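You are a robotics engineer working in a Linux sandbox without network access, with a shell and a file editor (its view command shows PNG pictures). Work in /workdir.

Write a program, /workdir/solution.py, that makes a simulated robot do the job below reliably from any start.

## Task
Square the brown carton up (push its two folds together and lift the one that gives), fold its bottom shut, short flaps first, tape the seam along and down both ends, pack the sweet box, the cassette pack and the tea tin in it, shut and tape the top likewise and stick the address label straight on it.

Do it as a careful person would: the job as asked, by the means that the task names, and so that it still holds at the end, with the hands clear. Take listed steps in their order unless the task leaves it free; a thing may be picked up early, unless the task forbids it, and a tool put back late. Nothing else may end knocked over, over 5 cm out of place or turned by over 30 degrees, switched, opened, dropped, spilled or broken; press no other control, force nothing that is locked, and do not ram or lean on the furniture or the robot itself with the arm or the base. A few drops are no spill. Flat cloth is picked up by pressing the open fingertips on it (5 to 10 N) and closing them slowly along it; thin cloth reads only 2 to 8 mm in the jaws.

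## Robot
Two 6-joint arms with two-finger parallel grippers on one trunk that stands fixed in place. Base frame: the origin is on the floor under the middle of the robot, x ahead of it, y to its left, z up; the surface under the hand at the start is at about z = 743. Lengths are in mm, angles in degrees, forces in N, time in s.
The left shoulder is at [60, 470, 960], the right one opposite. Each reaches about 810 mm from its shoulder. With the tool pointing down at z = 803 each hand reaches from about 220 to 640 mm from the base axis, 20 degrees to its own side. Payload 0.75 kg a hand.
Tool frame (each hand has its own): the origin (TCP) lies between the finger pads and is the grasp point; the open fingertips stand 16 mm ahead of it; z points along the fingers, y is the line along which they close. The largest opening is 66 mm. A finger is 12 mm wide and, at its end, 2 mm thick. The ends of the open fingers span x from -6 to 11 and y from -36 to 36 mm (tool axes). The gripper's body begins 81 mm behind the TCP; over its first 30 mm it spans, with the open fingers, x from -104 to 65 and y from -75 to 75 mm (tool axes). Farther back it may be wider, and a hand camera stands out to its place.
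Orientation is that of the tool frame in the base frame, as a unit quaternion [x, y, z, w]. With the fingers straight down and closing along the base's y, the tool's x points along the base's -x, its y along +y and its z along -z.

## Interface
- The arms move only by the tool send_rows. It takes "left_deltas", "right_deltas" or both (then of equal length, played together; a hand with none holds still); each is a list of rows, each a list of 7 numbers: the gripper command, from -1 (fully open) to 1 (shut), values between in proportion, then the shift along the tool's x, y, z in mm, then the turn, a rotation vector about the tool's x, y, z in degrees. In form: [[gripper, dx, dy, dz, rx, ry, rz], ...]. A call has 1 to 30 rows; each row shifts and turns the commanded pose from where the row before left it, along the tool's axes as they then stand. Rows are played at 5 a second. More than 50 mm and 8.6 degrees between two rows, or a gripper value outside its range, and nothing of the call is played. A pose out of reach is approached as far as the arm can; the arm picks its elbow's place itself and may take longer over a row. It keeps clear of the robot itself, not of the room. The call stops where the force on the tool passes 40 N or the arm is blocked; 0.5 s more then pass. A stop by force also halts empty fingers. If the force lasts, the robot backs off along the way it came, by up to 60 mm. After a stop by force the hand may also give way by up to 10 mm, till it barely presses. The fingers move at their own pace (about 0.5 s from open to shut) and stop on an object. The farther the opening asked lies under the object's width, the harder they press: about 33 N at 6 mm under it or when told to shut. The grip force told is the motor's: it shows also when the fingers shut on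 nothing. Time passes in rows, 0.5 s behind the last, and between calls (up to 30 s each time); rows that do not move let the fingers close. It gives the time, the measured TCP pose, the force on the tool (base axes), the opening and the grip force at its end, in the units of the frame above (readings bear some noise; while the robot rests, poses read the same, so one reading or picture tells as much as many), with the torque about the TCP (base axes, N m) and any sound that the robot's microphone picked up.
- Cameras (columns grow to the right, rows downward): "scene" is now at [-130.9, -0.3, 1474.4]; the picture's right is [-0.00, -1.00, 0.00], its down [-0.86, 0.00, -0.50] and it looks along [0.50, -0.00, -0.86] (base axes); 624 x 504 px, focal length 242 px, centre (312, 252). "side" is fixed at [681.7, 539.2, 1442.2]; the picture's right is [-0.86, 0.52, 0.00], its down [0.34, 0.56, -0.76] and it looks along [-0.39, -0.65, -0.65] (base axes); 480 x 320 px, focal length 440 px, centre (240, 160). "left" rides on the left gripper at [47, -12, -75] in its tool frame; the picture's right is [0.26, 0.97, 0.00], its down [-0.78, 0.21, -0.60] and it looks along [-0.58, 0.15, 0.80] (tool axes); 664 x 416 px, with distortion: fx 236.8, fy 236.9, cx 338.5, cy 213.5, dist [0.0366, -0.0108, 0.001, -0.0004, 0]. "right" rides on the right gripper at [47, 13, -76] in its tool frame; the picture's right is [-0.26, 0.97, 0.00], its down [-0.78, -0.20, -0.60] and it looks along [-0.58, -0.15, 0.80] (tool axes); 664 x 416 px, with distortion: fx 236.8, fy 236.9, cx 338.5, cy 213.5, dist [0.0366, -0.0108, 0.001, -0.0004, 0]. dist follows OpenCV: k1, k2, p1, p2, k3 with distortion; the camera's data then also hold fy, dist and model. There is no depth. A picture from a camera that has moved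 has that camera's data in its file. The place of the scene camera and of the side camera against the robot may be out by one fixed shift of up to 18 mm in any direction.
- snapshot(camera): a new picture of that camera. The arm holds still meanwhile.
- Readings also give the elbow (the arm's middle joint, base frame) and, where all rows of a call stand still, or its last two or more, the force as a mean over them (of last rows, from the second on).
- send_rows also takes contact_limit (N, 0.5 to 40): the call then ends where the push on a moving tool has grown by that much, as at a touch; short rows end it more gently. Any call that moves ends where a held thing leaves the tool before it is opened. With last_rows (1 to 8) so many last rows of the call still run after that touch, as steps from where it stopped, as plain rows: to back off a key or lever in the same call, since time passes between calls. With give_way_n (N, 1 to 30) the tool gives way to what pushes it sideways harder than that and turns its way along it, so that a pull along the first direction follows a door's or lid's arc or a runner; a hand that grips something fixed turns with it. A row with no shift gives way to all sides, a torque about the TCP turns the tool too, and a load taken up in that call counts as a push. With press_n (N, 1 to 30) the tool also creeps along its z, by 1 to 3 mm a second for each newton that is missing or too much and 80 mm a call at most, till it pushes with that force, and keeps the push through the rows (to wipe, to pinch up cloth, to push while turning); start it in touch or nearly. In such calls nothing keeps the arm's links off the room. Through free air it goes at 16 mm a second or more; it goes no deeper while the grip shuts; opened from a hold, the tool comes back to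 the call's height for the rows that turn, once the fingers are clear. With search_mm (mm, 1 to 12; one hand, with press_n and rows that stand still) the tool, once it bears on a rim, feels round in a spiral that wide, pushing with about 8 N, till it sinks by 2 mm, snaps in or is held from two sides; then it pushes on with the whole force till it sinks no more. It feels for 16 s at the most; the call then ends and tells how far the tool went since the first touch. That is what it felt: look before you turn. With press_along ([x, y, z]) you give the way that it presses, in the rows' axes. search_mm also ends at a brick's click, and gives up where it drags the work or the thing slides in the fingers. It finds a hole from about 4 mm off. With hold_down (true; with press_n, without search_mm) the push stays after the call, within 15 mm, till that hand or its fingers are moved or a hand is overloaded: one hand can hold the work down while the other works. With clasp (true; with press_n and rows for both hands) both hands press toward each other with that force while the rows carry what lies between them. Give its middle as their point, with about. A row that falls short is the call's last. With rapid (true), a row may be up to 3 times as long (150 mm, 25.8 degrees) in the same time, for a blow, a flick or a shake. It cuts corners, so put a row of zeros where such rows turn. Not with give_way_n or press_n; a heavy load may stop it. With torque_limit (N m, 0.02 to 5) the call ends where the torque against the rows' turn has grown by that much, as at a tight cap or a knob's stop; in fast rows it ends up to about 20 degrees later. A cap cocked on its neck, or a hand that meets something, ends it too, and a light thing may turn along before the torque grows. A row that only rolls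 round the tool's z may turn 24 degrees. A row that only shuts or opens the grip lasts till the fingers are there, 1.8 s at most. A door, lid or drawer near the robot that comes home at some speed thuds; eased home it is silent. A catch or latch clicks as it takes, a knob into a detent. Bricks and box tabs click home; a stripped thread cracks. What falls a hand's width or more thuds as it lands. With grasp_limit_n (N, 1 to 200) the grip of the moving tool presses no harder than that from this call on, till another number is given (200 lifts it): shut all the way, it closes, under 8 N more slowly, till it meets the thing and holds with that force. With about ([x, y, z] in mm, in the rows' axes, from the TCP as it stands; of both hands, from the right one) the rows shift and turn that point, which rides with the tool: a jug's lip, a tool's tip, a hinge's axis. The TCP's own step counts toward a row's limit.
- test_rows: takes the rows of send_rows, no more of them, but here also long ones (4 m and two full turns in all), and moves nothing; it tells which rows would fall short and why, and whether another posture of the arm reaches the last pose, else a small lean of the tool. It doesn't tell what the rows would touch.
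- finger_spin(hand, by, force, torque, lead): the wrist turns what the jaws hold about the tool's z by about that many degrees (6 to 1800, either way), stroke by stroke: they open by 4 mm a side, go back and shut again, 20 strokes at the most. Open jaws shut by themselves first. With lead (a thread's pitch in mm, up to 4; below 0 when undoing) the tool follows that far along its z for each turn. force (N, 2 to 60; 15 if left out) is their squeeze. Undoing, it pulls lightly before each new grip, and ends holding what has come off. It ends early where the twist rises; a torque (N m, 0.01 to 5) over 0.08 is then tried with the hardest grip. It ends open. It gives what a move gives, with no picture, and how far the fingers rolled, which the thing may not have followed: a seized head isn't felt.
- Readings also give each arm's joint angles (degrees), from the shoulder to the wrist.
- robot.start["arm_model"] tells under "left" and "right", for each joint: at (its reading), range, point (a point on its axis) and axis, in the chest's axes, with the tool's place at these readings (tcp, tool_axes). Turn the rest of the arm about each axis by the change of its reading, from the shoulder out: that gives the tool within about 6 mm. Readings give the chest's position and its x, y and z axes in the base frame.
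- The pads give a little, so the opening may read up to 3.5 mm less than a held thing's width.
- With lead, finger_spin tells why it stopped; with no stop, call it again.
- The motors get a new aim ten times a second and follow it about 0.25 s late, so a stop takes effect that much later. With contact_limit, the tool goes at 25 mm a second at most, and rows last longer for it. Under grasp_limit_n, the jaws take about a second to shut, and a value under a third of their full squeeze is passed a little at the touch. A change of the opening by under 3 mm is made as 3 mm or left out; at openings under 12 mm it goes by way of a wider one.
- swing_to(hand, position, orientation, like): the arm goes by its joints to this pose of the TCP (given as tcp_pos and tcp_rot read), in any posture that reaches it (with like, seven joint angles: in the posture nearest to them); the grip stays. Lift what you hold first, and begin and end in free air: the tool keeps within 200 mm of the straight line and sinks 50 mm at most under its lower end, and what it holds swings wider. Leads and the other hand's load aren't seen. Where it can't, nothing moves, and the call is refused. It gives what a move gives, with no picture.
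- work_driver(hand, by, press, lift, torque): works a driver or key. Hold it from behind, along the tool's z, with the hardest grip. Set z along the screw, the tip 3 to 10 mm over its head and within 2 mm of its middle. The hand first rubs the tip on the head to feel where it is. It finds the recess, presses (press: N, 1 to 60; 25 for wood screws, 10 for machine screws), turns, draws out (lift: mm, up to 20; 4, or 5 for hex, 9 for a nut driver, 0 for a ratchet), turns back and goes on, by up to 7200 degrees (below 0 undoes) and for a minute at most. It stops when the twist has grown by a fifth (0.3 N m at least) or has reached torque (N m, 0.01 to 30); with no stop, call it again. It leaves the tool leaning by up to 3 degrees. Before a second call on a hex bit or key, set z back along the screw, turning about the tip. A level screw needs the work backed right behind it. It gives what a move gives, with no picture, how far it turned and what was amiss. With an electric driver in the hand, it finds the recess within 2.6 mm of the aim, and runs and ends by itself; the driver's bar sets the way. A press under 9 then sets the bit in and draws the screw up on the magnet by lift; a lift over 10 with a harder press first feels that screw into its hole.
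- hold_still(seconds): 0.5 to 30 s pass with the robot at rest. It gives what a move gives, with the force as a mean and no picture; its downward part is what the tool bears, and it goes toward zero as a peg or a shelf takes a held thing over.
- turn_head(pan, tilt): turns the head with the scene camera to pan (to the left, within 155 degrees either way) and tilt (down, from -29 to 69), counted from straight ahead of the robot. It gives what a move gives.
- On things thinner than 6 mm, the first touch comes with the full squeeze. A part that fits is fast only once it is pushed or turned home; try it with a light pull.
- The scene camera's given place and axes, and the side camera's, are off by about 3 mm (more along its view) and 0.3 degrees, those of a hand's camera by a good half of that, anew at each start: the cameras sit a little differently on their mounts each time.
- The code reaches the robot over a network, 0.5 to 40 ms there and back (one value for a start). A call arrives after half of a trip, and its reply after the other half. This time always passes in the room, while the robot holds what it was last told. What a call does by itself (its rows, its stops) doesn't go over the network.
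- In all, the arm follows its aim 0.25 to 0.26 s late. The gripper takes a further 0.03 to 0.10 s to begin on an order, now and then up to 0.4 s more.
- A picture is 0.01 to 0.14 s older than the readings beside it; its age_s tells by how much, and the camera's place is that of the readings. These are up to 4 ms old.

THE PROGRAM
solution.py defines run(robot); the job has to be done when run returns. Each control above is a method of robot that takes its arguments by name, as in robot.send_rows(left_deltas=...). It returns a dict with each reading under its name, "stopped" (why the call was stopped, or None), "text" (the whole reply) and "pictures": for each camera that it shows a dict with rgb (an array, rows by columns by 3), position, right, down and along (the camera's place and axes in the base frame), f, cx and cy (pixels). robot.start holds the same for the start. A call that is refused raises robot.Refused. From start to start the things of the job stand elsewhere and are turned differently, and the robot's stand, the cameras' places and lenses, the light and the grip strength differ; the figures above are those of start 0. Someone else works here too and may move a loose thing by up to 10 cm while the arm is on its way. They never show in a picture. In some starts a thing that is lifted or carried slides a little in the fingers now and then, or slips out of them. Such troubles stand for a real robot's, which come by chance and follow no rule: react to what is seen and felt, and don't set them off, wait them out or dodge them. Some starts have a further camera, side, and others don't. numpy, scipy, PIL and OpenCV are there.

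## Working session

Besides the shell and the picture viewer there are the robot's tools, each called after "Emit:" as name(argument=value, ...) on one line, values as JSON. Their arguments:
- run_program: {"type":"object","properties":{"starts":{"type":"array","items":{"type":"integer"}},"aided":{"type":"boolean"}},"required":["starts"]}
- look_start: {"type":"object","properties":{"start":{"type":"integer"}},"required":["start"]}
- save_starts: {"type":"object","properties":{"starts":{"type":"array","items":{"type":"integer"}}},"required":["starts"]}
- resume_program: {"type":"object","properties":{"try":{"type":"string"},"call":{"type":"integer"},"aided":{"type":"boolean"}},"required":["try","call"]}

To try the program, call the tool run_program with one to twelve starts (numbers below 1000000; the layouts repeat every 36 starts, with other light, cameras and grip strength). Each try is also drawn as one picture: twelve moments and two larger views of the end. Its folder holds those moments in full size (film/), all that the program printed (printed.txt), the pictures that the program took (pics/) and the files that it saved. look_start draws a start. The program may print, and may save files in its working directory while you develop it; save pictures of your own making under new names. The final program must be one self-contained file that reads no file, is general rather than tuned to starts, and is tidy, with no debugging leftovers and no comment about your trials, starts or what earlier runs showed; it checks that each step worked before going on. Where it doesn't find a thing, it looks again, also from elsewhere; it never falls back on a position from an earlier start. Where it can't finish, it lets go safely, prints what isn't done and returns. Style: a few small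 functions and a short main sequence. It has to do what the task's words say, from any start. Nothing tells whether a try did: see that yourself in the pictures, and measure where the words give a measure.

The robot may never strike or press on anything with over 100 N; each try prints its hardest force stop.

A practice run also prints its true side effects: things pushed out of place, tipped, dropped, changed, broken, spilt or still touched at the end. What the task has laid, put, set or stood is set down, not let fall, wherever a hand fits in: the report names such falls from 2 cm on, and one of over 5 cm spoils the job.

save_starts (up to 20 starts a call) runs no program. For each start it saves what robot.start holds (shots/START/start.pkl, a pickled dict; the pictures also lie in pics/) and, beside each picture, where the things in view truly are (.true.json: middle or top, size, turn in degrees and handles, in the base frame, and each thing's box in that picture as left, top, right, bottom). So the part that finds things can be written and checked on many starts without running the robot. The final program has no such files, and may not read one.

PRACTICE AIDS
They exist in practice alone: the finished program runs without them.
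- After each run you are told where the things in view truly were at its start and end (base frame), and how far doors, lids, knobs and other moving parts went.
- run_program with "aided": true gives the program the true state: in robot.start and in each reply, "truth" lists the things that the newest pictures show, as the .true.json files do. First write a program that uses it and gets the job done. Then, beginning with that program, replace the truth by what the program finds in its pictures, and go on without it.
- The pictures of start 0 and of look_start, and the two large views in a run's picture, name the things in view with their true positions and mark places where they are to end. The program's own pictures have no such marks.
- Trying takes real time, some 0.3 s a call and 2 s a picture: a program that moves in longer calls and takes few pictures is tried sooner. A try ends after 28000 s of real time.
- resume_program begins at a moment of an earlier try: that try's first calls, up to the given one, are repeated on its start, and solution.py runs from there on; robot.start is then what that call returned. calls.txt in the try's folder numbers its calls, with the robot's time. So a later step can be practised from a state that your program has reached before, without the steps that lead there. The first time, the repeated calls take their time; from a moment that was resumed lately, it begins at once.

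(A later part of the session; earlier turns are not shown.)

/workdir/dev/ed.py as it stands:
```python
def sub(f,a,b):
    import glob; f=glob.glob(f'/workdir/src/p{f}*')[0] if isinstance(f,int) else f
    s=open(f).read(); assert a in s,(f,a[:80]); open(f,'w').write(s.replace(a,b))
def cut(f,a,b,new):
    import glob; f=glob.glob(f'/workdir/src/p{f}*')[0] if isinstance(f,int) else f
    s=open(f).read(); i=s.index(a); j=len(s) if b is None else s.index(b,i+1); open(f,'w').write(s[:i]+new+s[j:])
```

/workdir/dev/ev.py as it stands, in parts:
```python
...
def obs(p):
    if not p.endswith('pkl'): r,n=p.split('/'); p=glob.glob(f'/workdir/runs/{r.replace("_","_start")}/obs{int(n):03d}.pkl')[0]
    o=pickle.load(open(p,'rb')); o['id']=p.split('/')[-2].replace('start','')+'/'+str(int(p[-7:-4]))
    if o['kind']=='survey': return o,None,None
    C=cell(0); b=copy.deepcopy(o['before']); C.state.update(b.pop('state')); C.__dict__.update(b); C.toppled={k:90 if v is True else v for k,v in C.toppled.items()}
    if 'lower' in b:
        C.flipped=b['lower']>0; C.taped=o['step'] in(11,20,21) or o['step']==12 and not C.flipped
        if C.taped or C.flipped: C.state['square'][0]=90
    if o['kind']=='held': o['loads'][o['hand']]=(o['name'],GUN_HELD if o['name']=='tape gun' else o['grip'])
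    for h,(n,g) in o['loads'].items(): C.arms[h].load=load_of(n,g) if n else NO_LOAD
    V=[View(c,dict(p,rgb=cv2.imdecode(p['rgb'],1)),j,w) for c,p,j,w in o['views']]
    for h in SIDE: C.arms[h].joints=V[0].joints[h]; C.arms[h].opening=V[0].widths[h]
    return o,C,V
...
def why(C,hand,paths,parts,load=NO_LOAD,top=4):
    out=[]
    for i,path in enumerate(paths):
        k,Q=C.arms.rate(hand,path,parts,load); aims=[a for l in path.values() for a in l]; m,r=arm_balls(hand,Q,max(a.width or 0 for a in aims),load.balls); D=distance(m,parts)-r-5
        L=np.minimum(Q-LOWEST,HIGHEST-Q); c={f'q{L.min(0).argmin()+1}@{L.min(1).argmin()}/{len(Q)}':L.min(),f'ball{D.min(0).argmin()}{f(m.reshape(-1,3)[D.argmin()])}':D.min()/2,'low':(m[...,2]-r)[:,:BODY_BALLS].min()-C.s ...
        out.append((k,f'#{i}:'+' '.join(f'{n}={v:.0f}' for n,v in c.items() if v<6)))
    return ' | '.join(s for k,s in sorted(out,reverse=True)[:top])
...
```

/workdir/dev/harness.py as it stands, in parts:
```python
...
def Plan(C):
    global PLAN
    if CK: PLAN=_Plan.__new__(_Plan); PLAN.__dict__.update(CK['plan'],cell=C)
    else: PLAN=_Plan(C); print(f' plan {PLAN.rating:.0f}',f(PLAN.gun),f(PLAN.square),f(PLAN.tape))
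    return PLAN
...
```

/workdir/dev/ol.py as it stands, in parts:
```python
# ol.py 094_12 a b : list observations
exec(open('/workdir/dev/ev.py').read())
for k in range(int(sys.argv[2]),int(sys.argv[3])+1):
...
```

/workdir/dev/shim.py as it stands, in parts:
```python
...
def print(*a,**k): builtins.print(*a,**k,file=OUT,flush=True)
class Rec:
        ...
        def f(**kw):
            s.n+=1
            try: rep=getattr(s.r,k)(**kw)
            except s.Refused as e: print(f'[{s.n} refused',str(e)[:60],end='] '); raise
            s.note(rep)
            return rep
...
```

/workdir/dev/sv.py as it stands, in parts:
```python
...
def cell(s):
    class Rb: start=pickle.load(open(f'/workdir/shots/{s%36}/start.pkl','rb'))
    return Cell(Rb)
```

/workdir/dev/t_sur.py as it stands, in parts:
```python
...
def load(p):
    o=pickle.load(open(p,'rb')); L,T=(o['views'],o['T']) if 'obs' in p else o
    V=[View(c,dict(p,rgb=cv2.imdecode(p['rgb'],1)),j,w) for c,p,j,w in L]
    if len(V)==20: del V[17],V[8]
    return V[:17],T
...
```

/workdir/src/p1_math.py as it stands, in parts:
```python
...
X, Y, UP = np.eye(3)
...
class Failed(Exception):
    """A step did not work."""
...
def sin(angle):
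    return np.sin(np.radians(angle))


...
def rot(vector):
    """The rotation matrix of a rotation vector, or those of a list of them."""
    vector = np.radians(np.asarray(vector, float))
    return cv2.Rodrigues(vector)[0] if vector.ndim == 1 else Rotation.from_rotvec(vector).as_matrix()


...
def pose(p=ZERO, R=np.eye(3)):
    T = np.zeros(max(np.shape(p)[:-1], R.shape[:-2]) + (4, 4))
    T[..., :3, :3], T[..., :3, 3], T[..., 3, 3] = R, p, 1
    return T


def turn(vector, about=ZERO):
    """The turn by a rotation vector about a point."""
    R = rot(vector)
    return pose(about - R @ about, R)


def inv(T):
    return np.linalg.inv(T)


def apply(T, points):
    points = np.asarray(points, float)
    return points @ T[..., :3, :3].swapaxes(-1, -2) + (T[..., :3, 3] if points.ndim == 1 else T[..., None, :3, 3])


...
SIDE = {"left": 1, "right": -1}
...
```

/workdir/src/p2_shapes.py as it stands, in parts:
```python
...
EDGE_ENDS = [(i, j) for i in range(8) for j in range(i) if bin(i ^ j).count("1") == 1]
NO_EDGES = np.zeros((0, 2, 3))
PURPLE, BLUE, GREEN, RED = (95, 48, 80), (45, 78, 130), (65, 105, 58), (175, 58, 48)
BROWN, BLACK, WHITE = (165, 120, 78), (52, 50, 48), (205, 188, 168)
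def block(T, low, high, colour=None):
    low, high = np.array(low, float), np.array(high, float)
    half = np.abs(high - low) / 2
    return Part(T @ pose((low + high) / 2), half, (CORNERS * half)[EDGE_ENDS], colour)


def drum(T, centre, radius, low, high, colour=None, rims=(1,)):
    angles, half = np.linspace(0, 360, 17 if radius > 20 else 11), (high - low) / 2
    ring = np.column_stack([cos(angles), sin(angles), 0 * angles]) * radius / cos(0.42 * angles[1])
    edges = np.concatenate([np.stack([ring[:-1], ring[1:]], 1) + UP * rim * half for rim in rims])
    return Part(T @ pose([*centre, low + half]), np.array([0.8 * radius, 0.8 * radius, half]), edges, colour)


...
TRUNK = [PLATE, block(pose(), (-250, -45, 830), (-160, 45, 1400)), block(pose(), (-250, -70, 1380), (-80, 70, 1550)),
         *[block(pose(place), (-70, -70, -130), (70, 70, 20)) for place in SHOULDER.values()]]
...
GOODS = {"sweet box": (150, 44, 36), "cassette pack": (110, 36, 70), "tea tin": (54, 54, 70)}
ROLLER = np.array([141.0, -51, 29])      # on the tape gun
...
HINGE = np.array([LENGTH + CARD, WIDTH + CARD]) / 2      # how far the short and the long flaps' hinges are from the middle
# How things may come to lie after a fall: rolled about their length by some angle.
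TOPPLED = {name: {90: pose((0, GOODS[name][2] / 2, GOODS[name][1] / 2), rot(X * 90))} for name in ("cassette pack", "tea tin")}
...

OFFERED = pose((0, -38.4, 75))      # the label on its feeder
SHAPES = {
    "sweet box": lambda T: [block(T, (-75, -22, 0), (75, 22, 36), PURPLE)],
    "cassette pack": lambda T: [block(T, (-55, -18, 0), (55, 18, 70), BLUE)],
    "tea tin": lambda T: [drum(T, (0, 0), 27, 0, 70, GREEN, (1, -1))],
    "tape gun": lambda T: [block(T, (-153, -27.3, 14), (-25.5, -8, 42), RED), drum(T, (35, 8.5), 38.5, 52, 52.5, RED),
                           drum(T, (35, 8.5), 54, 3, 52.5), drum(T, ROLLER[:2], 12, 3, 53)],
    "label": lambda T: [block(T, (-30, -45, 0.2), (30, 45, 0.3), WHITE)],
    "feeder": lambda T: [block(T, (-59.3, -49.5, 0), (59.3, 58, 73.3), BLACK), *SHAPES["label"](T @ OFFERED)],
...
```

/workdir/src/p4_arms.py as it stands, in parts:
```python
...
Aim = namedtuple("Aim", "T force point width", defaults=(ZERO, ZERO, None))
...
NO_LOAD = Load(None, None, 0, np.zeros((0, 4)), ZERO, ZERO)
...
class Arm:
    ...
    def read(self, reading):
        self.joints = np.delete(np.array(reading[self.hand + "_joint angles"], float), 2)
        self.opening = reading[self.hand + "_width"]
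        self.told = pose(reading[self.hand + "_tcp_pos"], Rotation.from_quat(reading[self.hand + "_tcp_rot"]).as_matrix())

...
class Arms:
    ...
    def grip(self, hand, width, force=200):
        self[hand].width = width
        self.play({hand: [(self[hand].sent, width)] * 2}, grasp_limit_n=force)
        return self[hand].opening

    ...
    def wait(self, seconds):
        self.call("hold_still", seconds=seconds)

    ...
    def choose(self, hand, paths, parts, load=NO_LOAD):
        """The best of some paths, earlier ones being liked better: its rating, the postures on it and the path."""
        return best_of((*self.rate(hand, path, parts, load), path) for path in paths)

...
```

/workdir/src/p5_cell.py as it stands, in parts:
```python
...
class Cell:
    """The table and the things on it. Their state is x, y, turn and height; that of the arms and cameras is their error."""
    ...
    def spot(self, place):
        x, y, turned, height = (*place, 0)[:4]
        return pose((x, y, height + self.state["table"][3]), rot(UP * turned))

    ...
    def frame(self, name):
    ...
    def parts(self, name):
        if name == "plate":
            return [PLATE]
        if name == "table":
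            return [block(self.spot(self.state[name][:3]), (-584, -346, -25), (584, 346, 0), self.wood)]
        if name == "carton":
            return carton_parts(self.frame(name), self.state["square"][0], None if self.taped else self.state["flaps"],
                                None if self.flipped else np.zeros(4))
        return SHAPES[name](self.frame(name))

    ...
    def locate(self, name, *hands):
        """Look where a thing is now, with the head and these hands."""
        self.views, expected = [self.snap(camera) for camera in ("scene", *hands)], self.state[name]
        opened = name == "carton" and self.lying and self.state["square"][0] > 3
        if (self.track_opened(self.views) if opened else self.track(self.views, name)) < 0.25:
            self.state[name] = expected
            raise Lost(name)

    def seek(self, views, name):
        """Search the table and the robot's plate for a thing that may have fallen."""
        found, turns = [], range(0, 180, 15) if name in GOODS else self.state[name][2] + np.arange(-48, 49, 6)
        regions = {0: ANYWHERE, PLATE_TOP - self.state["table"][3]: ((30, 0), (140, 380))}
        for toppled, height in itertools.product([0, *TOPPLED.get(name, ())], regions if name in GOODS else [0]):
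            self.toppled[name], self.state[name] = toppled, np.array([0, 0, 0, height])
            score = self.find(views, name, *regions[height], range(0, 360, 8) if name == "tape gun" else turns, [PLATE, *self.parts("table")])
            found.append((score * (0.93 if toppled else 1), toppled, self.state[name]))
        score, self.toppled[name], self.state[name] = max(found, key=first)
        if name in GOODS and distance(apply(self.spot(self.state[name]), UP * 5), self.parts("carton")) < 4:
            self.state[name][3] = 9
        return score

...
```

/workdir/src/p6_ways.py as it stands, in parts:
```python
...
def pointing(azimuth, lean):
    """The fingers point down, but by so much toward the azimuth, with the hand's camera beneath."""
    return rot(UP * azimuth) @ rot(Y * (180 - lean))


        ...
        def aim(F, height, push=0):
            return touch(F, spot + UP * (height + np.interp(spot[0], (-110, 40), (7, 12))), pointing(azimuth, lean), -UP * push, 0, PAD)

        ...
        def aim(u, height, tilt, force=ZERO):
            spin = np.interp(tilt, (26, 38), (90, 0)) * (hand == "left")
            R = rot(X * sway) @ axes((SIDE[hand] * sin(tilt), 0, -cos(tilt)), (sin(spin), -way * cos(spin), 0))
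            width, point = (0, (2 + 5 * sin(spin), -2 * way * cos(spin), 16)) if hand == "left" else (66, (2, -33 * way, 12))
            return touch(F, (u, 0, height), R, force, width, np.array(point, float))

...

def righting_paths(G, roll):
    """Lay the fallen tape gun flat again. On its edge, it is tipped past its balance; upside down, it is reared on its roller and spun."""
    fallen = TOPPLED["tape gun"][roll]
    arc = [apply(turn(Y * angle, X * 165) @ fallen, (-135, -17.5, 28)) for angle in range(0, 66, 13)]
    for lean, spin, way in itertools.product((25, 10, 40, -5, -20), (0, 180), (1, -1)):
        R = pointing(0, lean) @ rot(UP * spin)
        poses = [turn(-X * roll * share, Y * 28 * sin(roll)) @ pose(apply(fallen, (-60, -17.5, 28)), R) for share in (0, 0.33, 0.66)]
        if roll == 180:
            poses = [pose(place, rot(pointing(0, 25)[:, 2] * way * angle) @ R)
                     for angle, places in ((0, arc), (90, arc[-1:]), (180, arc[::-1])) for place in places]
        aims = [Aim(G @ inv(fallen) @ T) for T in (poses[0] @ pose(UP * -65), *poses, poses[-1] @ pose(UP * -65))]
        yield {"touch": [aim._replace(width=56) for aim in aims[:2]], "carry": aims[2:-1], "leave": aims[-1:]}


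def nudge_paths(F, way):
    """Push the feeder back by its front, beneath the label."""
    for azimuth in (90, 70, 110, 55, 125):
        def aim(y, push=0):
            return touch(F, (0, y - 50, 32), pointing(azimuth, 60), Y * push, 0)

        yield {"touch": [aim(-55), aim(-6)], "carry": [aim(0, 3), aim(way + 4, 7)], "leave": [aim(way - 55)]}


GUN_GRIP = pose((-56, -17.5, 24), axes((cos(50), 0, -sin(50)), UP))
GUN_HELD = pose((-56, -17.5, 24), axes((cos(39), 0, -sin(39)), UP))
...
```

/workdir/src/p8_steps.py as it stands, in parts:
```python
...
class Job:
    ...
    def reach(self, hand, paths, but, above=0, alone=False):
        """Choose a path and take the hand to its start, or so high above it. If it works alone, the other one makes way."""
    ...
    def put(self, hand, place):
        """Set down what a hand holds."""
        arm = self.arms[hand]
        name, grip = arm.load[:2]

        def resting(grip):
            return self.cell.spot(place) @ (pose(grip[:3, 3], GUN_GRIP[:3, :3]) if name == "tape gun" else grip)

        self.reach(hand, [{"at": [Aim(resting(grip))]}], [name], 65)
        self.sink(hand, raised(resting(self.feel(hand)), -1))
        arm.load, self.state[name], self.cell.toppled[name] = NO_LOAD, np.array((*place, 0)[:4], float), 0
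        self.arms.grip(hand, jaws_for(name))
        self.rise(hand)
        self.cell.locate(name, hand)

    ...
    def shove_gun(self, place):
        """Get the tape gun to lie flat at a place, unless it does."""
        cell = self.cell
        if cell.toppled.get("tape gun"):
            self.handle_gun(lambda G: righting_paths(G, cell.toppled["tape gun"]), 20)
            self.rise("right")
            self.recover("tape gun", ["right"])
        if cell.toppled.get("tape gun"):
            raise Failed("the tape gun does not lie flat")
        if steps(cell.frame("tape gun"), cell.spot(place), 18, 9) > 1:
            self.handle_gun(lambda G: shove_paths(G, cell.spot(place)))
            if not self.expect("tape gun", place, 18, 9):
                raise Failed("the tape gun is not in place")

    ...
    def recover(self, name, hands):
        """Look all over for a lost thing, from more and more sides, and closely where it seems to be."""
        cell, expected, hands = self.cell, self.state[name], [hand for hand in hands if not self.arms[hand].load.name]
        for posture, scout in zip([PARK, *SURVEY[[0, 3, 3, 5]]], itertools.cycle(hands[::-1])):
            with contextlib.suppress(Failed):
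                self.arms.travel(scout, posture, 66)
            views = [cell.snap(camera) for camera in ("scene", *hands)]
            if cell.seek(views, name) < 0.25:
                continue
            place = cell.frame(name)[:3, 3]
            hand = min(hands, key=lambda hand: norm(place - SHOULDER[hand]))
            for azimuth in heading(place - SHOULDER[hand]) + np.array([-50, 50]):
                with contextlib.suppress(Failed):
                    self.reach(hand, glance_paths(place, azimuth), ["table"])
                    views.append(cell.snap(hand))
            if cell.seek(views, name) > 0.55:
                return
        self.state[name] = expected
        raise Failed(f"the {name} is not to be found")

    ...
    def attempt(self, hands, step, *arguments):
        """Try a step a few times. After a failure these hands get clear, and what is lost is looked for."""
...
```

```bash
cd /workdir && cat > /tmp/e.py <<'E'
exec(open('/workdir/dev/ed.py').read())
cut(2,'# How things may come to lie after a fall','OFFERED =','''# How things may come to lie after a fall, by how far they are rolled about their length and pitched.
TOPPLED = {name: {(90, 0): pose((0, GOODS[name][2] / 2, GOODS[name][1] / 2), rot(X * 90))} for name in ("cassette pack", "tea tin")}
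TOPPLED["tape gun"] = {(roll, pitch): pose(UP * height, rot(Y * pitch) @ rot(X * roll)) @ pose(UP * -28)
                       for roll, pitch, height in ((90, -7, 45.5), (180, 2, 27), (-90, -22, 49), (-90, 49, 86))}


def gun_parts(T, fallen):
    """The handle, the roll and the roller, with the roll's hub or, after a fall, the side plate."""
    rims = (1, -1) if fallen else (1,)
    side = block(T @ turn(UP * -5), (-41, -37, 0), (70, 21, 2)) if fallen else drum(T, (35, 8.5), 38.5, 52, 52.5, RED)
    return [block(T, (-153, -27.3, 14), (-25.5, -8, 42), RED), side, drum(T, (35, 8.5), 54, 3, 52.5, rims=rims), drum(T, ROLLER[:2], 12, 3, 53, rims=rims)]


''')
cut(2,'    "tape gun": lambda T','    "label": lambda','')
sub(2,'NO_EDGES = np.zeros((0, 2, 3))\n','')
sub(5,'''        return SHAPES[name](self.frame(name))''','''        return gun_parts(self.frame(name), self.toppled.get(name)) if name == "tape gun" else SHAPES[name](self.frame(name))''')
sub(5,'itertools.product([0, *TOPPLED','itertools.product([None, *TOPPLED')
sub(8,'np.array((*place, 0)[:4], float), 0\n','np.array((*place, 0)[:4], float), None\n')
sub(8,'righting_paths(G, cell.toppled["tape gun"])','righting_paths(G, *cell.toppled["tape gun"])')
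sub(6,'def righting_paths(G, roll):','def righting_paths(G, roll, pitch):')
sub(6,'TOPPLED["tape gun"][roll]','TOPPLED["tape gun"][roll, pitch]')
sub(6,'R = pointing(0, lean) @ rot(UP * spin)','R = pointing(0, lean - max(pitch, 0)) @ rot(UP * spin)')
sub(6,'(0, 0.33, 0.66)','(0, 0.28, 0.56)')
sub(8,'''        cell, expected, hands = self.cell, self.state[name], [hand for hand in hands if not self.arms[hand].load.name]
''','''        cell, hands = self.cell, [hand for hand in hands if not self.arms[hand].load.name]
        expected = self.state[name], cell.toppled.get(name)
''')
sub(8,'''        self.state[name] = expected
        raise Failed(f"the {name} is not to be found")''','''        self.state[name], cell.toppled[name] = expected
        raise Failed(f"the {name} is not to be found")''')
sub('/workdir/dev/ev.py','{k:90 if v is True else v for k,v in C.toppled.items()}','{k:v if isinstance(v,tuple) else (90,0) if v and k in GOODS else None for k,v in C.toppled.items()}')
E
python3 /tmp/e.py; cat > /tmp/g.py <<'E'
exec(open('/workdir/dev/ev.py').read())
_f=Cell.find
def find(C,V,n,*r): s=_f(C,V,n,*r); print(f'{s:.2f}',f(C.state[n][:3]),end=' '); return s
Cell.find=find
for name,sl in (('109_21/36',[slice(0,2)]),('109_21/38',[slice(0,9)]),('114_23/5',[slice(0,3),slice(0,5),slice(5,8),slice(5,10),slice(10,13)]),('114_23/3',[slice(0,2),slice(0,4),slice(4,6),slice(4,8)]),('113_9/8',[slice(0,3),slice(0,5)])):
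  for s in sl:
    o,C,V=obs(name); t=o['T']['red tape gun']; t0=time.time()
    print(name,''.join(v.camera[0] for v in V[s]),f([*t['centre'],t['yaw']]),end=' | '); C.seek(V[s],'tape gun'); print(C.toppled['tape gun'],round(time.time()-t0))
E
OMP_NUM_THREADS=1 timeout 550 python3 /tmp/g.py
```

```text
109_21/36 sr (596 -638 777 46) | 0.44 (578 -621 40) 0.56 (595 -639 45) 0.48 (597 -643 43) 0.48 (562 -619 59) 0.20 (417 -646 97) (90, -7) 9
109_21/38 sr (596 -638 777 46) | 0.34 (535 -723 111) 0.65 (596 -640 45) 0.41 (606 -659 32) 0.43 (566 -618 60) 0.25 (406 -603 129) (90, -7) 9
114_23/5 slr (431 -573 782 -44) | 0.34 (298 -467 135) 0.43 (448 -595 314) 0.30 (318 -456 143) 0.59 (447 -588 316) 0.28 (339 -491 312) (-90, -22) 14
114_23/5 slrrr (431 -573 782 -44) | 0.20 (405 -546 288) 0.51 (442 -577 319) 0.35 (441 -599 321) 0.74 (448 -587 316) 0.31 (344 -485 319) (-90, -22) 23
114_23/5 slr (431 -573 782 -44) | 0.13 (317 -563 24) 0.38 (422 -576 313) 0.23 (440 -571 335) 0.47 (437 -586 314) 0.25 (344 -484 321) (-90, -22) 15
114_23/5 slrrr (431 -573 782 -44) | 0.28 (413 -553 304) 0.48 (430 -582 312) 0.32 (447 -574 336) 0.61 (430 -581 313) 0.27 (344 -485 321) (-90, -22) 24
114_23/5 slr (431 -573 782 -44) | 0.18 (415 -550 306) 0.36 (463 -606 317) 0.22 (405 -576 316) 0.37 (430 -574 317) 0.25 (341 -484 320) (-90, -22) 16
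114_23/3 sr (464 -631 819 -53) | 0.29 (591 -661 186) 0.33 (613 -641 193) 0.36 (677 -738 352) 0.27 (532 -653 144) 0.65 (478 -627 286) (-90, 49) 9
114_23/3 srrr (464 -631 819 -53) | 0.28 (578 -653 192) 0.32 (615 -628 185) 0.37 (681 -739 351) 0.27 (537 -659 145) 0.69 (477 -626 288) (-90, 49) 18
114_23/3 sr (464 -631 819 -53) | 0.25 (561 -718 147) 0.36 (568 -715 140) 0.29 (575 -689 129) 0.32 (491 -657 145) 0.40 (464 -629 299) (-90, 49) 10
114_23/3 srrr (464 -631 819 -53) | 0.25 (556 -725 144) 0.36 (568 -708 144) 0.25 (543 -736 216) 0.35 (490 -659 143) 0.50 (466 -630 297) (-90, 49) 20
113_9/8 srr (277 -737 776 -6) | 0.92 (279 -738 354) 0.31 (280 -763 352) 0.33 (219 -790 264) 0.38 (188 -647 112) 0.37 (177 -636 296) None 14
113_9/8 srrr (277 -737 776 -6) | 1.08 (279 -738 354) 0.35 (275 -776 329) 0.44 (280 -745 31) 0.38 (188 -647 112) 0.37 (177 -636 296) None 19
```

```bash
cd /workdir && sed -i 's/if cell.seek(views, name) > 0.55:/if cell.seek(views, name) > 0.5:/' src/p8_steps.py && cat > /tmp/x.py <<'E'

def drop(job,rest,roll):
    C,A=job.cell,job.arms
    job.attempt(SIDE,job.pick,'right','tape gun',GUN_GRIP)
    job.reach('right',[{'at':[Aim(C.spot((rest[0]+x,rest[1]+y,rest[2]+yaw,h))@turn(Y*p)@turn(X*roll)@pose(-UP*28)@GUN_HELD)]} for h,p in ((62,0),(75,10),(100,25)) for x,y in ((0,0),(-40,0),(30,30)) for yaw in (0,-25,25)],['tape gun'])
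    A['right'].load=NO_LOAD; A.grip('right',66); A.wait(1); job.let_go2(['right']); job.recover('tape gun',['right'])
Job.let_go2=_lg
def _seq(job):
    yield 'a',job.cell.survey
    P=Plan(job.cell); k=int(job.state['table'][3]*1000)%3
    yield 's',job.shove_gun,P.gun
    for roll in (90,-90,170,90,-90)[k:k+3]:
        yield 'd',drop,job,P.gun,roll
        yield 's',job.shove_gun,P.gun
E
./mk TRUTH=0 MAXF=4 DOG=1200 X=/tmp/x.py
```

```text
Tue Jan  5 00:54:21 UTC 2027
```

Emit:
run_program(starts=[21,5,2], aided=true)

```text
start 21: the program ran to its end; ended at 294 s after 154 calls; force stops 0; side effects: none; picture: runs/115_start21/film.png
truly, at the start (base frame, mm): brown carton middle [586.0, -251.0, 733.0], turned -83.0 degrees; sweet box middle [389.0, -47.0, 749.0], turned 100.0 degrees; brown carton inside top [540.0, -257.0, 810.0], turned -83.0 degrees; cassette pack middle [341.0, 137.0, 766.0], turned -122.0 degrees; tea tin middle [634.0, 230.0, 766.0], turned 72.0 degrees; address label middle [480.0, 30.0, 806.0], turned -83.0 degrees; label feeder middle [517.0, 35.0, 769.0], turned -83.0 degrees; brown carton left bottom flap middle [495.0, -227.0, 739.0], turned to 0.0 degrees (shut 90.0, open 0.0); brown carton front bottom flap middle [496.0, -262.0, 733.0], turned to 0.0 degrees (shut 90.0, open 0.0); brown carton back bottom flap middle [513.0, -411.0, 742.0], turned to 0.0 degrees (shut 90.0, open 0.0); brown carton left wall middle [582.0, -217.0, 739.0], turned to 2.0 degrees (shut 90.0, open 0.0); brown carton back wall middle [604.0, -400.0, 742.0], turned to 178.0 degrees (shut 90.0, open 0.0)
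truly, at the end (base frame, mm): brown carton middle [586.0, -251.0, 733.0], turned -83.0 degrees; sweet box middle [389.0, -47.0, 749.0], turned 100.0 degrees; brown carton inside top [540.0, -257.0, 810.0], turned -83.0 degrees; cassette pack middle [341.0, 137.0, 766.0], turned -122.0 degrees; tea tin middle [634.0, 230.0, 766.0], turned 72.0 degrees; address label middle [480.0, 30.0, 806.0], turned -83.0 degrees; brown carton back bottom flap middle [513.0, -411.0, 742.0], turned to 0.0 degrees (shut 90.0, open 0.0); brown carton right bottom flap middle [521.0, -445.0, 736.0], turned to -0.0 degrees (shut 90.0, open 0.0); brown carton back wall middle [604.0, -400.0, 742.0], turned to 178.0 degrees (shut 90.0, open 0.0); red tape gun middle [610.0, -612.0, 760.0], turned 26.0 degrees
truly, parts that move: brown carton left bottom flap turns from 90 (shut) to 0 (open) degrees: 0 at the start, 0 to 0 on the way, 0 at the end; brown carton front bottom flap turns from 90 (shut) to 0 (open) degrees: 0 at the start, 0 to 0 on the way, 0 at the end; brown carton back bottom flap turns from 90 (shut) to 0 (open) degrees: 0 at the start, 0 to 0 on the way, 0 at the end; brown carton left wall turns from 90 (shut) to 0 (open) degrees: 2 at the start, 2 to 2 on the way, 2 at the end; brown carton back wall turns from 90 (shut) to 0 (open) degrees: 178 at the start, 178 to 178 on the way, 178 at the end; brown carton left top flap turns from 90 (shut) to 0 (open) degrees: 0 at the start, 0 to 0 on the way, 0 at the end; brown carton front top flap turns from 90 (shut) to 0 (open) degrees: 0 at the start, 0 to 0 on the way, 0 at the end; brown carton back top flap turns from 90 (shut) to 0 (open) degrees: 0 at the start, 0 to 0 on the way, 0 at the end

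start 5: the program ran to its end; ended at 313 s after 160 calls; force stops 0; side effects: none; picture: runs/115_start5/film.png
truly, at the start (base frame, mm): brown carton middle [451.0, -71.0, 735.0], turned -57.0 degrees; sweet box middle [362.0, 150.0, 751.0], turned -19.0 degrees; brown carton inside top [411.0, -97.0, 812.0], turned -57.0 degrees; cassette pack middle [386.0, 256.0, 768.0], turned -171.0 degrees; tea tin middle [499.0, 345.0, 768.0], turned 88.0 degrees; address label middle [578.0, 166.0, 808.0], turned -72.0 degrees; brown carton left bottom flap middle [359.0, -89.0, 741.0], turned to 0.0 degrees (shut 90.0, open 0.0); brown carton front bottom flap middle [374.0, -121.0, 735.0], turned to 0.0 degrees (shut 90.0, open 0.0); brown carton left wall middle [432.0, -41.0, 741.0], turned to 2.0 degrees (shut 90.0, open 0.0); brown carton back bottom flap middle [456.0, -246.0, 744.0], turned to 0.0 degrees (shut 90.0, open 0.0); brown carton left top flap middle [505.0, 6.0, 741.0], turned to 0.0 degrees (shut 90.0, open 0.0); brown carton back wall middle [533.0, -196.0, 744.0], turned to 178.0 degrees (shut 90.0, open 0.0); brown carton front top flap middle [527.0, -21.0, 735.0], turned to 0.0 degrees (shut 90.0, open 0.0); brown carton back top flap middle [609.0, -146.0, 744.0], turned to 0.0 degrees (shut 90.0, open 0.0); label feeder middle [614.0, 178.0, 771.0], turned -72.0 degrees; red tape gun middle [495.0, -461.0, 762.0], turned 36.0 degrees
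truly, at the end (base frame, mm): brown carton middle [451.0, -71.0, 735.0], turned -57.0 degrees; sweet box middle [362.0, 150.0, 751.0], turned -19.0 degrees; brown carton inside top [411.0, -97.0, 812.0], turned -57.0 degrees; cassette pack middle [386.0, 256.0, 768.0], turned -171.0 degrees; tea tin middle [499.0, 345.0, 768.0], turned 88.0 degrees; address label middle [578.0, 166.0, 808.0], turned -72.0 degrees; red tape gun middle [509.0, -467.0, 762.0], turned 35.0 degrees; brown carton right bottom flap middle [479.0, -274.0, 737.0], turned to -0.0 degrees (shut 90.0, open 0.0); brown carton back bottom flap middle [456.0, -246.0, 744.0], turned to 0.0 degrees (shut 90.0, open 0.0)
truly, parts that move: brown carton left bottom flap turns from 90 (shut) to 0 (open) degrees: 0 at the start, 0 to 0 on the way, 0 at the end; brown carton front bottom flap turns from 90 (shut) to 0 (open) degrees: 0 at the start, 0 to 0 on the way, 0 at the end; brown carton left wall turns from 90 (shut) to 0 (open) degrees: 2 at the start, 2 to 2 on the way, 2 at the end; brown carton back bottom flap turns from 90 (shut) to 0 (open) degrees: 0 at the start, 0 to 0 on the way, 0 at the end; brown carton left top flap turns from 90 (shut) to 0 (open) degrees: 0 at the start, 0 to 0 on the way, 0 at the end; brown carton back wall turns from 90 (shut) to 0 (open) degrees: 178 at the start, 178 to 178 on the way, 178 at the end; brown carton front top flap turns from 90 (shut) to 0 (open) degrees: 0 at the start, 0 to 0 on the way, 0 at the end; brown carton back top flap turns from 90 (shut) to 0 (open) degrees: 0 at the start, 0 to 0 on the way, 0 at the end

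start 2: the program ran to its end; ended at 312 s after 152 calls; force stops 0; side effects: pc gun is still touched; picture: runs/115_start2/film.png
truly, at the start (base frame, mm): brown carton middle [364.0, -140.0, 750.0], turned -97.0 degrees; sweet box middle [420.0, 98.0, 766.0], turned -176.0 degrees; brown carton inside top [317.0, -134.0, 827.0], turned -97.0 degrees; cassette pack middle [440.0, 243.0, 783.0], turned 135.0 degrees; tea tin middle [568.0, 80.0, 783.0], turned 169.0 degrees; address label middle [572.0, 196.0, 823.0], turned -77.0 degrees; brown carton left wall middle [368.0, -105.0, 757.0], turned to 2.0 degrees (shut 90.0, open 0.0); brown carton left bottom flap middle [282.0, -94.0, 757.0], turned to 0.0 degrees (shut 90.0, open 0.0); brown carton front bottom flap middle [273.0, -128.0, 750.0], turned to 0.0 degrees (shut 90.0, open 0.0); brown carton left top flap middle [455.0, -116.0, 757.0], turned to 0.0 degrees (shut 90.0, open 0.0); brown carton front top flap middle [454.0, -151.0, 750.0], turned to 0.0 degrees (shut 90.0, open 0.0); brown carton back wall middle [345.0, -288.0, 759.0], turned to 178.0 degrees (shut 90.0, open 0.0); brown carton back bottom flap middle [254.0, -277.0, 759.0], turned to 0.0 degrees (shut 90.0, open 0.0); brown carton back top flap middle [435.0, -300.0, 759.0], turned to 0.0 degrees (shut 90.0, open 0.0); label feeder middle [609.0, 204.0, 786.0], turned -77.0 degrees; brown carton leaflet middle [739.0, -161.0, 881.0], turned -107.0 degrees
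truly, at the end (base frame, mm): brown carton middle [364.0, -140.0, 750.0], turned -97.0 degrees; sweet box middle [420.0, 98.0, 766.0], turned -176.0 degrees; brown carton inside top [317.0, -134.0, 827.0], turned -97.0 degrees; cassette pack middle [440.0, 243.0, 783.0], turned 135.0 degrees; tea tin middle [568.0, 80.0, 783.0], turned 169.0 degrees; address label middle [572.0, 196.0, 823.0], turned -77.0 degrees; red tape gun middle [453.0, -527.0, 879.0], turned 38.0 degrees; brown carton right top flap middle [427.0, -334.0, 753.0], turned to -0.0 degrees (shut 90.0, open 0.0); brown carton right wall middle [340.0, -323.0, 753.0], turned to 2.0 degrees (shut 90.0, open 0.0); brown carton back top flap middle [435.0, -300.0, 759.0], turned to 0.0 degrees (shut 90.0, open 0.0); brown carton back wall middle [345.0, -288.0, 759.0], turned to 178.0 degrees (shut 90.0, open 0.0); brown carton back bottom flap middle [254.0, -277.0, 759.0], turned to 0.0 degrees (shut 90.0, open 0.0); brown carton front top flap middle [454.0, -151.0, 750.0], turned to 0.0 degrees (shut 90.0, open 0.0)
truly, parts that move: brown carton left wall turns from 90 (shut) to 0 (open) degrees: 2 at the start, 2 to 2 on the way, 2 at the end; brown carton left bottom flap turns from 90 (shut) to 0 (open) degrees: 0 at the start, 0 to 0 on the way, 0 at the end; brown carton front bottom flap turns from 90 (shut) to 0 (open) degrees: 0 at the start, 0 to 0 on the way, 0 at the end; brown carton left top flap turns from 90 (shut) to 0 (open) degrees: 0 at the start, 0 to 0 on the way, 0 at the end; brown carton front top flap turns from 90 (shut) to 0 (open) degrees: 0 at the start, 0 to 0 on the way, 0 at the end; brown carton back wall turns from 90 (shut) to 0 (open) degrees: 178 at the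 start, 178 to 178 on the way, 178 at the end; brown carton back bottom flap turns from 90 (shut) to 0 (open) degrees: 0 at the start, 0 to 0 on the way, 0 at the end; brown carton back top flap turns from 90 (shut) to 0 (open) degrees: 0 at the start, 0 to 0 on the way, 0 at the end
```

```bash
cd /workdir && W=2500 ./o2
```

```text
== 115_start2
0:survey@1 tape(-6 -4 0) leaf(-2 -4 -1) plan 7 2:drop@53 FAILED the right arm finds no free way drop reach travel [70 refused ] FAILED the right arm finds no free way drop reach travel [97 left] [100 refused row 1 steps farther than a row can; nothing moved] [101 right hand out of reach, approached as far as the arm can: row 21 (row 21: joint 4 at its end (1 is ] FAILED right hand out of reach, approached as far as the arm can pick approach reach o6 tape (444 -519 47) err (-18 2 -14 0) o7 tape (444 -519 47) err (-16 3 -13 0) FAILED the right arm finds no free way drop reach travel o8 held tape slid (-4 -1 4) err (-9 -27 4) FAILED the right arm finds no free way drop reach travel KeyError('too many failures') [('run', 2094), ('run', 1905), ('attempt', 1864), ('let_go', 2039)] cpu 38 t 311.7 
== 115_start5
0:survey@1 plan 6 2:drop@51 FAILED the right arm finds no free way drop reach travel FAILED the right arm finds no free way drop reach travel FAILED the right arm finds no free way drop reach travel FAILED the right arm finds no free way drop reach travel Not done: d, and all that follows it (the right arm finds no free way). cpu 40 t 313.0 
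== 115_start21
0:survey@1 leaf(1 -4 -1) plan -1 2:drop@53 FAILED the right arm finds no free way drop reach travel FAILED the right arm finds no free way drop reach travel FAILED the right arm finds no free way drop reach travel FAILED the right arm finds no free way drop reach travel Not done: d, and all that follows it (the right arm finds no free way). cpu 49 t 293.8 
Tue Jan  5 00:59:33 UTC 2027
```

```bash
cd /workdir && sed -n '93,102p' runs/115_start2/calls.txt | cut -c1-330; cat runs/115_start2/out.txt | cut -c1-300 | head -5
```

```text
93 213.0 s send_rows
94 215.1 s send_rows
95 217.2 s send_rows
96 224.7 s send_rows
97 226.0 s send_rows
98 226.7 s swing_to
99 231.5 s send_rows
100 231.5 s snapshot
101 232.2 s send_rows
102 232.9 s send_rows
0:survey@1  dz (-0.4) tape(-6 -4 0) leaf(-2 -4 -1)
 plan 7 (431 -511 25) (380 -130 -90) (410 -110 -40)
1:shove_gun@53 2:drop@53 FAILED the right arm finds no free way drop reach travel
[70 refused it found no way there; nothing moved] FAILED the right arm finds no free way drop reach travel
[97 left] [100 refused row 1 steps farther than a row can; nothing moved] [101 right hand out of reach, approached as far as the arm can: row 21 (row 21: joint 4 at its end (1 is ] FAILED right hand out of reach, approached as far as the arm can pick approach reach
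```

```bash
cd /workdir && sed -i "s/^    job.reach('right',\[{'at'/    A['right'].load=A['right'].load._replace(top=ZERO)\n&/" /tmp/x.py && ./mk TRUTH=0 MAXF=4 DOG=1200 X=/tmp/x.py
```

```text
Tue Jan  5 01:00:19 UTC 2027
```

Emit:
run_program(starts=[21,5,2], aided=true)

```text
start 21: the program ran to its end; ended at 236 s after 111 calls; force stops 0; side effects: none; picture: runs/116_start21/film.png
truly, at the start (base frame, mm): brown carton middle [586.0, -251.0, 733.0], turned -83.0 degrees; sweet box middle [389.0, -47.0, 749.0], turned 100.0 degrees; brown carton inside top [540.0, -257.0, 810.0], turned -83.0 degrees; cassette pack middle [341.0, 137.0, 766.0], turned -122.0 degrees; tea tin middle [634.0, 230.0, 766.0], turned 72.0 degrees; address label middle [480.0, 30.0, 806.0], turned -83.0 degrees; label feeder middle [517.0, 35.0, 769.0], turned -83.0 degrees; brown carton left bottom flap middle [495.0, -227.0, 739.0], turned to 0.0 degrees (shut 90.0, open 0.0); brown carton front bottom flap middle [496.0, -262.0, 733.0], turned to 0.0 degrees (shut 90.0, open 0.0); brown carton back bottom flap middle [513.0, -411.0, 742.0], turned to 0.0 degrees (shut 90.0, open 0.0); brown carton left wall middle [582.0, -217.0, 739.0], turned to 2.0 degrees (shut 90.0, open 0.0); brown carton back wall middle [604.0, -400.0, 742.0], turned to 178.0 degrees (shut 90.0, open 0.0)
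truly, at the end (base frame, mm): brown carton middle [586.0, -251.0, 733.0], turned -83.0 degrees; sweet box middle [389.0, -47.0, 749.0], turned 100.0 degrees; brown carton inside top [540.0, -257.0, 810.0], turned -83.0 degrees; cassette pack middle [341.0, 137.0, 766.0], turned -122.0 degrees; tea tin middle [634.0, 230.0, 766.0], turned 72.0 degrees; address label middle [480.0, 30.0, 806.0], turned -83.0 degrees; brown carton back bottom flap middle [513.0, -411.0, 742.0], turned to 0.5 degrees (shut 90.0, open 0.0); brown carton right bottom flap middle [521.0, -445.0, 735.0], turned to -0.1 degrees (shut 90.0, open 0.0); red tape gun middle [602.0, -570.0, 760.0], turned -13.0 degrees; brown carton back wall middle [604.0, -400.0, 742.0], turned to 178.0 degrees (shut 90.0, open 0.0)
truly, parts that move: brown carton left bottom flap turns from 90 (shut) to 0 (open) degrees: 0 at the start, 0 to 0 on the way, 0 at the end; brown carton front bottom flap turns from 90 (shut) to 0 (open) degrees: 0 at the start, 0 to 0 on the way, 0 at the end; brown carton back bottom flap turns from 90 (shut) to 0 (open) degrees: 0 at the start, 0 to 0.5 on the way, 0.5 at the end; brown carton left wall turns from 90 (shut) to 0 (open) degrees: 2 at the start, 2 to 2 on the way, 2 at the end; brown carton back wall turns from 90 (shut) to 0 (open) degrees: 178 at the start, 178 to 178 on the way, 178 at the end; brown carton left top flap turns from 90 (shut) to 0 (open) degrees: 0 at the start, 0 to 0 on the way, 0 at the end; brown carton front top flap turns from 90 (shut) to 0 (open) degrees: 0 at the start, 0 to 0 on the way, -0 at the end; brown carton back top flap turns from 90 (shut) to 0 (open) degrees: 0 at the start, 0 to 0 on the way, 0 at the end

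start 5: the program ran to its end; ended at 247 s after 111 calls; force stops 0; side effects: none; picture: runs/116_start5/film.png
truly, at the start (base frame, mm): brown carton middle [451.0, -71.0, 735.0], turned -57.0 degrees; sweet box middle [362.0, 150.0, 751.0], turned -19.0 degrees; brown carton inside top [411.0, -97.0, 812.0], turned -57.0 degrees; cassette pack middle [386.0, 256.0, 768.0], turned -171.0 degrees; tea tin middle [499.0, 345.0, 768.0], turned 88.0 degrees; address label middle [578.0, 166.0, 808.0], turned -72.0 degrees; brown carton left bottom flap middle [359.0, -89.0, 741.0], turned to 0.0 degrees (shut 90.0, open 0.0); brown carton front bottom flap middle [374.0, -121.0, 735.0], turned to 0.0 degrees (shut 90.0, open 0.0); brown carton left wall middle [432.0, -41.0, 741.0], turned to 2.0 degrees (shut 90.0, open 0.0); brown carton back bottom flap middle [456.0, -246.0, 744.0], turned to 0.0 degrees (shut 90.0, open 0.0); brown carton left top flap middle [505.0, 6.0, 741.0], turned to 0.0 degrees (shut 90.0, open 0.0); brown carton back wall middle [533.0, -196.0, 744.0], turned to 178.0 degrees (shut 90.0, open 0.0); brown carton front top flap middle [527.0, -21.0, 735.0], turned to 0.0 degrees (shut 90.0, open 0.0); brown carton back top flap middle [609.0, -146.0, 744.0], turned to 0.0 degrees (shut 90.0, open 0.0); label feeder middle [614.0, 178.0, 771.0], turned -72.0 degrees; red tape gun middle [495.0, -461.0, 762.0], turned 36.0 degrees
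truly, at the end (base frame, mm): brown carton middle [450.0, -68.0, 735.0], turned -56.0 degrees; sweet box middle [362.0, 150.0, 751.0], turned -19.0 degrees; brown carton inside top [411.0, -95.0, 812.0], turned -56.0 degrees; cassette pack middle [386.0, 256.0, 768.0], turned -171.0 degrees; tea tin middle [499.0, 345.0, 768.0], turned 88.0 degrees; address label middle [578.0, 166.0, 808.0], turned -72.0 degrees; red tape gun middle [497.0, -439.0, 820.0], turned 55.0 degrees; brown carton right bottom flap middle [480.0, -271.0, 737.0], turned to -0.0 degrees (shut 90.0, open 0.0); brown carton back bottom flap middle [457.0, -244.0, 744.0], turned to 0.0 degrees (shut 90.0, open 0.0)
truly, parts that move: brown carton left bottom flap turns from 90 (shut) to 0 (open) degrees: 0 at the start, 0 to 0 on the way, 0 at the end; brown carton front bottom flap turns from 90 (shut) to 0 (open) degrees: 0 at the start, 0 to 0 on the way, 0 at the end; brown carton left wall turns from 90 (shut) to 0 (open) degrees: 2 at the start, 2 to 2 on the way, 2 at the end; brown carton back bottom flap turns from 90 (shut) to 0 (open) degrees: 0 at the start, 0 to 0 on the way, 0 at the end; brown carton left top flap turns from 90 (shut) to 0 (open) degrees: 0 at the start, 0 to 0 on the way, 0 at the end; brown carton back wall turns from 90 (shut) to 0 (open) degrees: 178 at the start, 178 to 178 on the way, 178 at the end; brown carton front top flap turns from 90 (shut) to 0 (open) degrees: 0 at the start, 0 to 0 on the way, 0 at the end; brown carton back top flap turns from 90 (shut) to 0 (open) degrees: 0 at the start, 0 to 0 on the way, 0 at the end

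start 2: the program ran to its end; ended at 239 s after 111 calls; force stops 0; side effects: none; picture: runs/116_start2/film.png
truly, at the start (base frame, mm): brown carton middle [364.0, -140.0, 750.0], turned -97.0 degrees; sweet box middle [420.0, 98.0, 766.0], turned -176.0 degrees; brown carton inside top [317.0, -134.0, 827.0], turned -97.0 degrees; cassette pack middle [440.0, 243.0, 783.0], turned 135.0 degrees; tea tin middle [568.0, 80.0, 783.0], turned 169.0 degrees; address label middle [572.0, 196.0, 823.0], turned -77.0 degrees; brown carton left wall middle [368.0, -105.0, 757.0], turned to 2.0 degrees (shut 90.0, open 0.0); brown carton left bottom flap middle [282.0, -94.0, 757.0], turned to 0.0 degrees (shut 90.0, open 0.0); brown carton front bottom flap middle [273.0, -128.0, 750.0], turned to 0.0 degrees (shut 90.0, open 0.0); brown carton left top flap middle [455.0, -116.0, 757.0], turned to 0.0 degrees (shut 90.0, open 0.0); brown carton front top flap middle [454.0, -151.0, 750.0], turned to 0.0 degrees (shut 90.0, open 0.0); brown carton back wall middle [345.0, -288.0, 759.0], turned to 178.0 degrees (shut 90.0, open 0.0); brown carton back bottom flap middle [254.0, -277.0, 759.0], turned to 0.0 degrees (shut 90.0, open 0.0); brown carton back top flap middle [435.0, -300.0, 759.0], turned to 0.0 degrees (shut 90.0, open 0.0); label feeder middle [609.0, 204.0, 786.0], turned -77.0 degrees; brown carton leaflet middle [739.0, -161.0, 881.0], turned -107.0 degrees
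truly, at the end (base frame, mm): brown carton middle [364.0, -140.0, 750.0], turned -97.0 degrees; sweet box middle [420.0, 98.0, 766.0], turned -176.0 degrees; brown carton inside top [317.0, -134.0, 827.0], turned -97.0 degrees; cassette pack middle [440.0, 243.0, 783.0], turned 135.0 degrees; tea tin middle [568.0, 80.0, 783.0], turned 169.0 degrees; address label middle [572.0, 196.0, 823.0], turned -77.0 degrees; red tape gun middle [466.0, -511.0, 835.0], turned -6.0 degrees; brown carton right top flap middle [427.0, -334.0, 753.0], turned to -0.0 degrees (shut 90.0, open 0.0); brown carton back wall middle [345.0, -288.0, 759.0], turned to 178.0 degrees (shut 90.0, open 0.0); brown carton back bottom flap middle [254.0, -277.0, 759.0], turned to 0.0 degrees (shut 90.0, open 0.0); brown carton back top flap middle [435.0, -300.0, 759.0], turned to 0.0 degrees (shut 90.0, open 0.0)
truly, parts that move: brown carton left wall turns from 90 (shut) to 0 (open) degrees: 2 at the start, 2 to 2 on the way, 2 at the end; brown carton left bottom flap turns from 90 (shut) to 0 (open) degrees: 0 at the start, 0 to 0 on the way, 0 at the end; brown carton front bottom flap turns from 90 (shut) to 0 (open) degrees: 0 at the start, 0 to 0 on the way, 0 at the end; brown carton left top flap turns from 90 (shut) to 0 (open) degrees: 0 at the start, 0 to 0 on the way, 0 at the end; brown carton front top flap turns from 90 (shut) to 0 (open) degrees: 0 at the start, 0 to 0 on the way, 0 at the end; brown carton back wall turns from 90 (shut) to 0 (open) degrees: 178 at the start, 178 to 178 on the way, 178 at the end; brown carton back bottom flap turns from 90 (shut) to 0 (open) degrees: 0 at the start, 0 to 0 on the way, 0 at the end; brown carton back top flap turns from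 90 (shut) to 0 (open) degrees: 0 at the start, 0 to 0 on the way, 0 at the end
```

```bash
cd /workdir && W=2500 ./o2
```

```text
== 116_start2
0:survey@1 tape(-5 -3 0) leaf(-2 -4 -1) plan 7 2:drop@53 [seek 0.59 (-90, 49)] [seek 0.70 (-90, 49)] o3 sought tape (459 -514 352 0) (-90, 49) [466.0, -511.0, 835.0] -6.0 90 3:shove_gun@79 FAILED the right hand does not get at the tape gun shove_gun handle_gun approach FAILED the right hand does not get at the tape gun shove_gun handle_gun approach FAILED the right hand does not get at the tape gun shove_gun handle_gun approach FAILED the right hand does not get at the tape gun shove_gun handle_gun approach Not done: s, and all that follows it (the right hand does not get at the tape gun). cpu 51 t 239.1 
== 116_start5
0:survey@1 plan 6 2:drop@51 [seek 0.57 (-90, 49)] [seek 0.76 (-90, 49)] o3 sought tape (495 -442 52 0) (-90, 49) [497.0, -439.0, 820.0] 55.0 90 3:shove_gun@79 FAILED the right hand does not get at the tape gun shove_gun handle_gun approach FAILED the right hand does not get at the tape gun shove_gun handle_gun approach FAILED the right hand does not get at the tape gun shove_gun handle_gun approach FAILED the right hand does not get at the tape gun shove_gun handle_gun approach Not done: s, and all that follows it (the right hand does not get at the tape gun). cpu 51 t 246.7 
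== 116_start21
0:survey@1 plan -1 2:drop@53 [seek 0.69 (180, 2)] [seek 0.82 (180, 2)] o3 sought tape (602 -573 345 0) (180, 2) [602.0, -570.0, 760.0] -13.0 180 3:shove_gun@79 FAILED the right hand does not get at the tape gun shove_gun handle_gun approach FAILED the right hand does not get at the tape gun shove_gun handle_gun approach FAILED the right hand does not get at the tape gun shove_gun handle_gun approach FAILED the right hand does not get at the tape gun shove_gun handle_gun approach Not done: s, and all that follows it (the right hand does not get at the tape gun). cpu 59 t 235.8 
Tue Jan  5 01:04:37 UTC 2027
```

```bash
cd /workdir && cat > /tmp/e.py <<'E'
exec(open('/workdir/dev/ed.py').read())
cut(6,'def righting_paths','def nudge_paths','''def righting_paths(G, roll, pitch):
    """Lay the fallen tape gun flat by its handle's end. On its edge, it is tipped past its balance; upside down, it is reared on its roller and spun."""
    fallen = TOPPLED["tape gun"][roll, pitch]
    arc = [apply(turn(Y * angle, X * 165) @ fallen, (-135, -17.5, 28)) for angle in range(0, 66, 13)]
    for lean, spin, way in itertools.product((25, 10, 40, -5, 55, -20, 70), (0, 180), (1, -1)):
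        R = pointing(0, lean) @ rot(UP * spin)
        poses = [turn(-X * roll * share, Y * 28 * sin(roll)) @ pose(np.maximum(arc[0], (-999, -999, 22)), R) for share in (0, 0.25, 0.5)]
        if roll == 180:
            poses = [pose(place, rot(pointing(0, 25)[:, 2] * way * angle) @ R)
                     for angle, places in ((0, arc), (90, arc[-1:]), (180, arc[::-1])) for place in places]
        aims = [Aim(G @ inv(fallen) @ T) for T in (poses[0] @ pose(UP * -55), *poses, poses[-1] @ pose(UP * -55))]
        yield {"touch": [aim._replace(width=56) for aim in aims[:2]], "carry": aims[2:-1], "leave": aims[-1:]}


''')
E
python3 /tmp/e.py; cat > /tmp/g.py <<'E'
exec(open('/workdir/dev/ev.py').read())
o,C,V=obs('116_2/3'); C.arms['right'].load=NO_LOAD
for key in TOPPLED['tape gun']:
    print(key)
    for x,y in ((300,-650),(460,-510),(600,-600),(500,-350)):
        out=[]
        for yaw in (-90,-45,-10,20,50,90,135,180):
            C.toppled['tape gun']=key; C.state['tape gun']=np.array([x,y,yaw,0.]); P=list(righting_paths(C.frame('tape gun'),*key))
            k=C.arms.choose('right',P,TRUNK)[0]; out.append(f'{k:4.0f}')
            if yaw==20: w=why(C,'right',P,TRUNK,top=1)
        print(x,y,*out,w)
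E
OMP_NUM_THREADS=1 timeout 550 python3 /tmp/g.py
```

```text
(90, -7)
300 -650   12   -5   -7  -11    1   11    8    7 #13:q3@8/9=-10 ball16(122 -578 809)=-25 swing=2
460 -510   -3   11    8   11    6   11   11    6 #21:
600 -600  -28   12   11    8    9   -2  -14  -25 #21:
500 -350  -21    3   11   10   11   10    9   11 #21:
(180, 2)
300 -650   12  -10  -16   10   12    9  -11    6 #0:
460 -510   12   11   -7    3   12   12   -5  -19 #0:ball29(188 -560 829)=4
600 -600  -13   -9  -12    5    5  -18  -49  -56 #3:
500 -350    6   12   11   -9   11   12   -5  -30 #12:q3@12/37=-8 ball28(163 -424 798)=-9 low=-10 swing=5 q5~0=-1
(-90, -22)
300 -650   -9   -9   -5   10   10    7   12   12 #3:
460 -510   11   11    8   11   12   -6    4   11 #21:
600 -600   10    9   11   11  -23  -46  -34  -16 #3:
500 -350    8    9    7   11   11  -14  -19   -1 #21:
(-90, 49)
300 -650  -11    5   10    4   -9   -3   12   12 #19:q1@0/9=4
460 -510   11   11   11   12   11  -34  -22   12 #3:
600 -600    6   10   11   11  -35  -76  -51    5 #27:
500 -350    9    6   11   12   11  -27  -46  -13 #5:
```

```bash
cd /workdir && sed -i "s/(90,-90,170,90,-90)\[k:k+3\]/(110,-90,185,110,-90)[k:k+3]/" /tmp/x.py && ./mk TRUTH=0 MAXF=3 DOG=1200 X=/tmp/x.py
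```

```text
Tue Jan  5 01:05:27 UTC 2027
```

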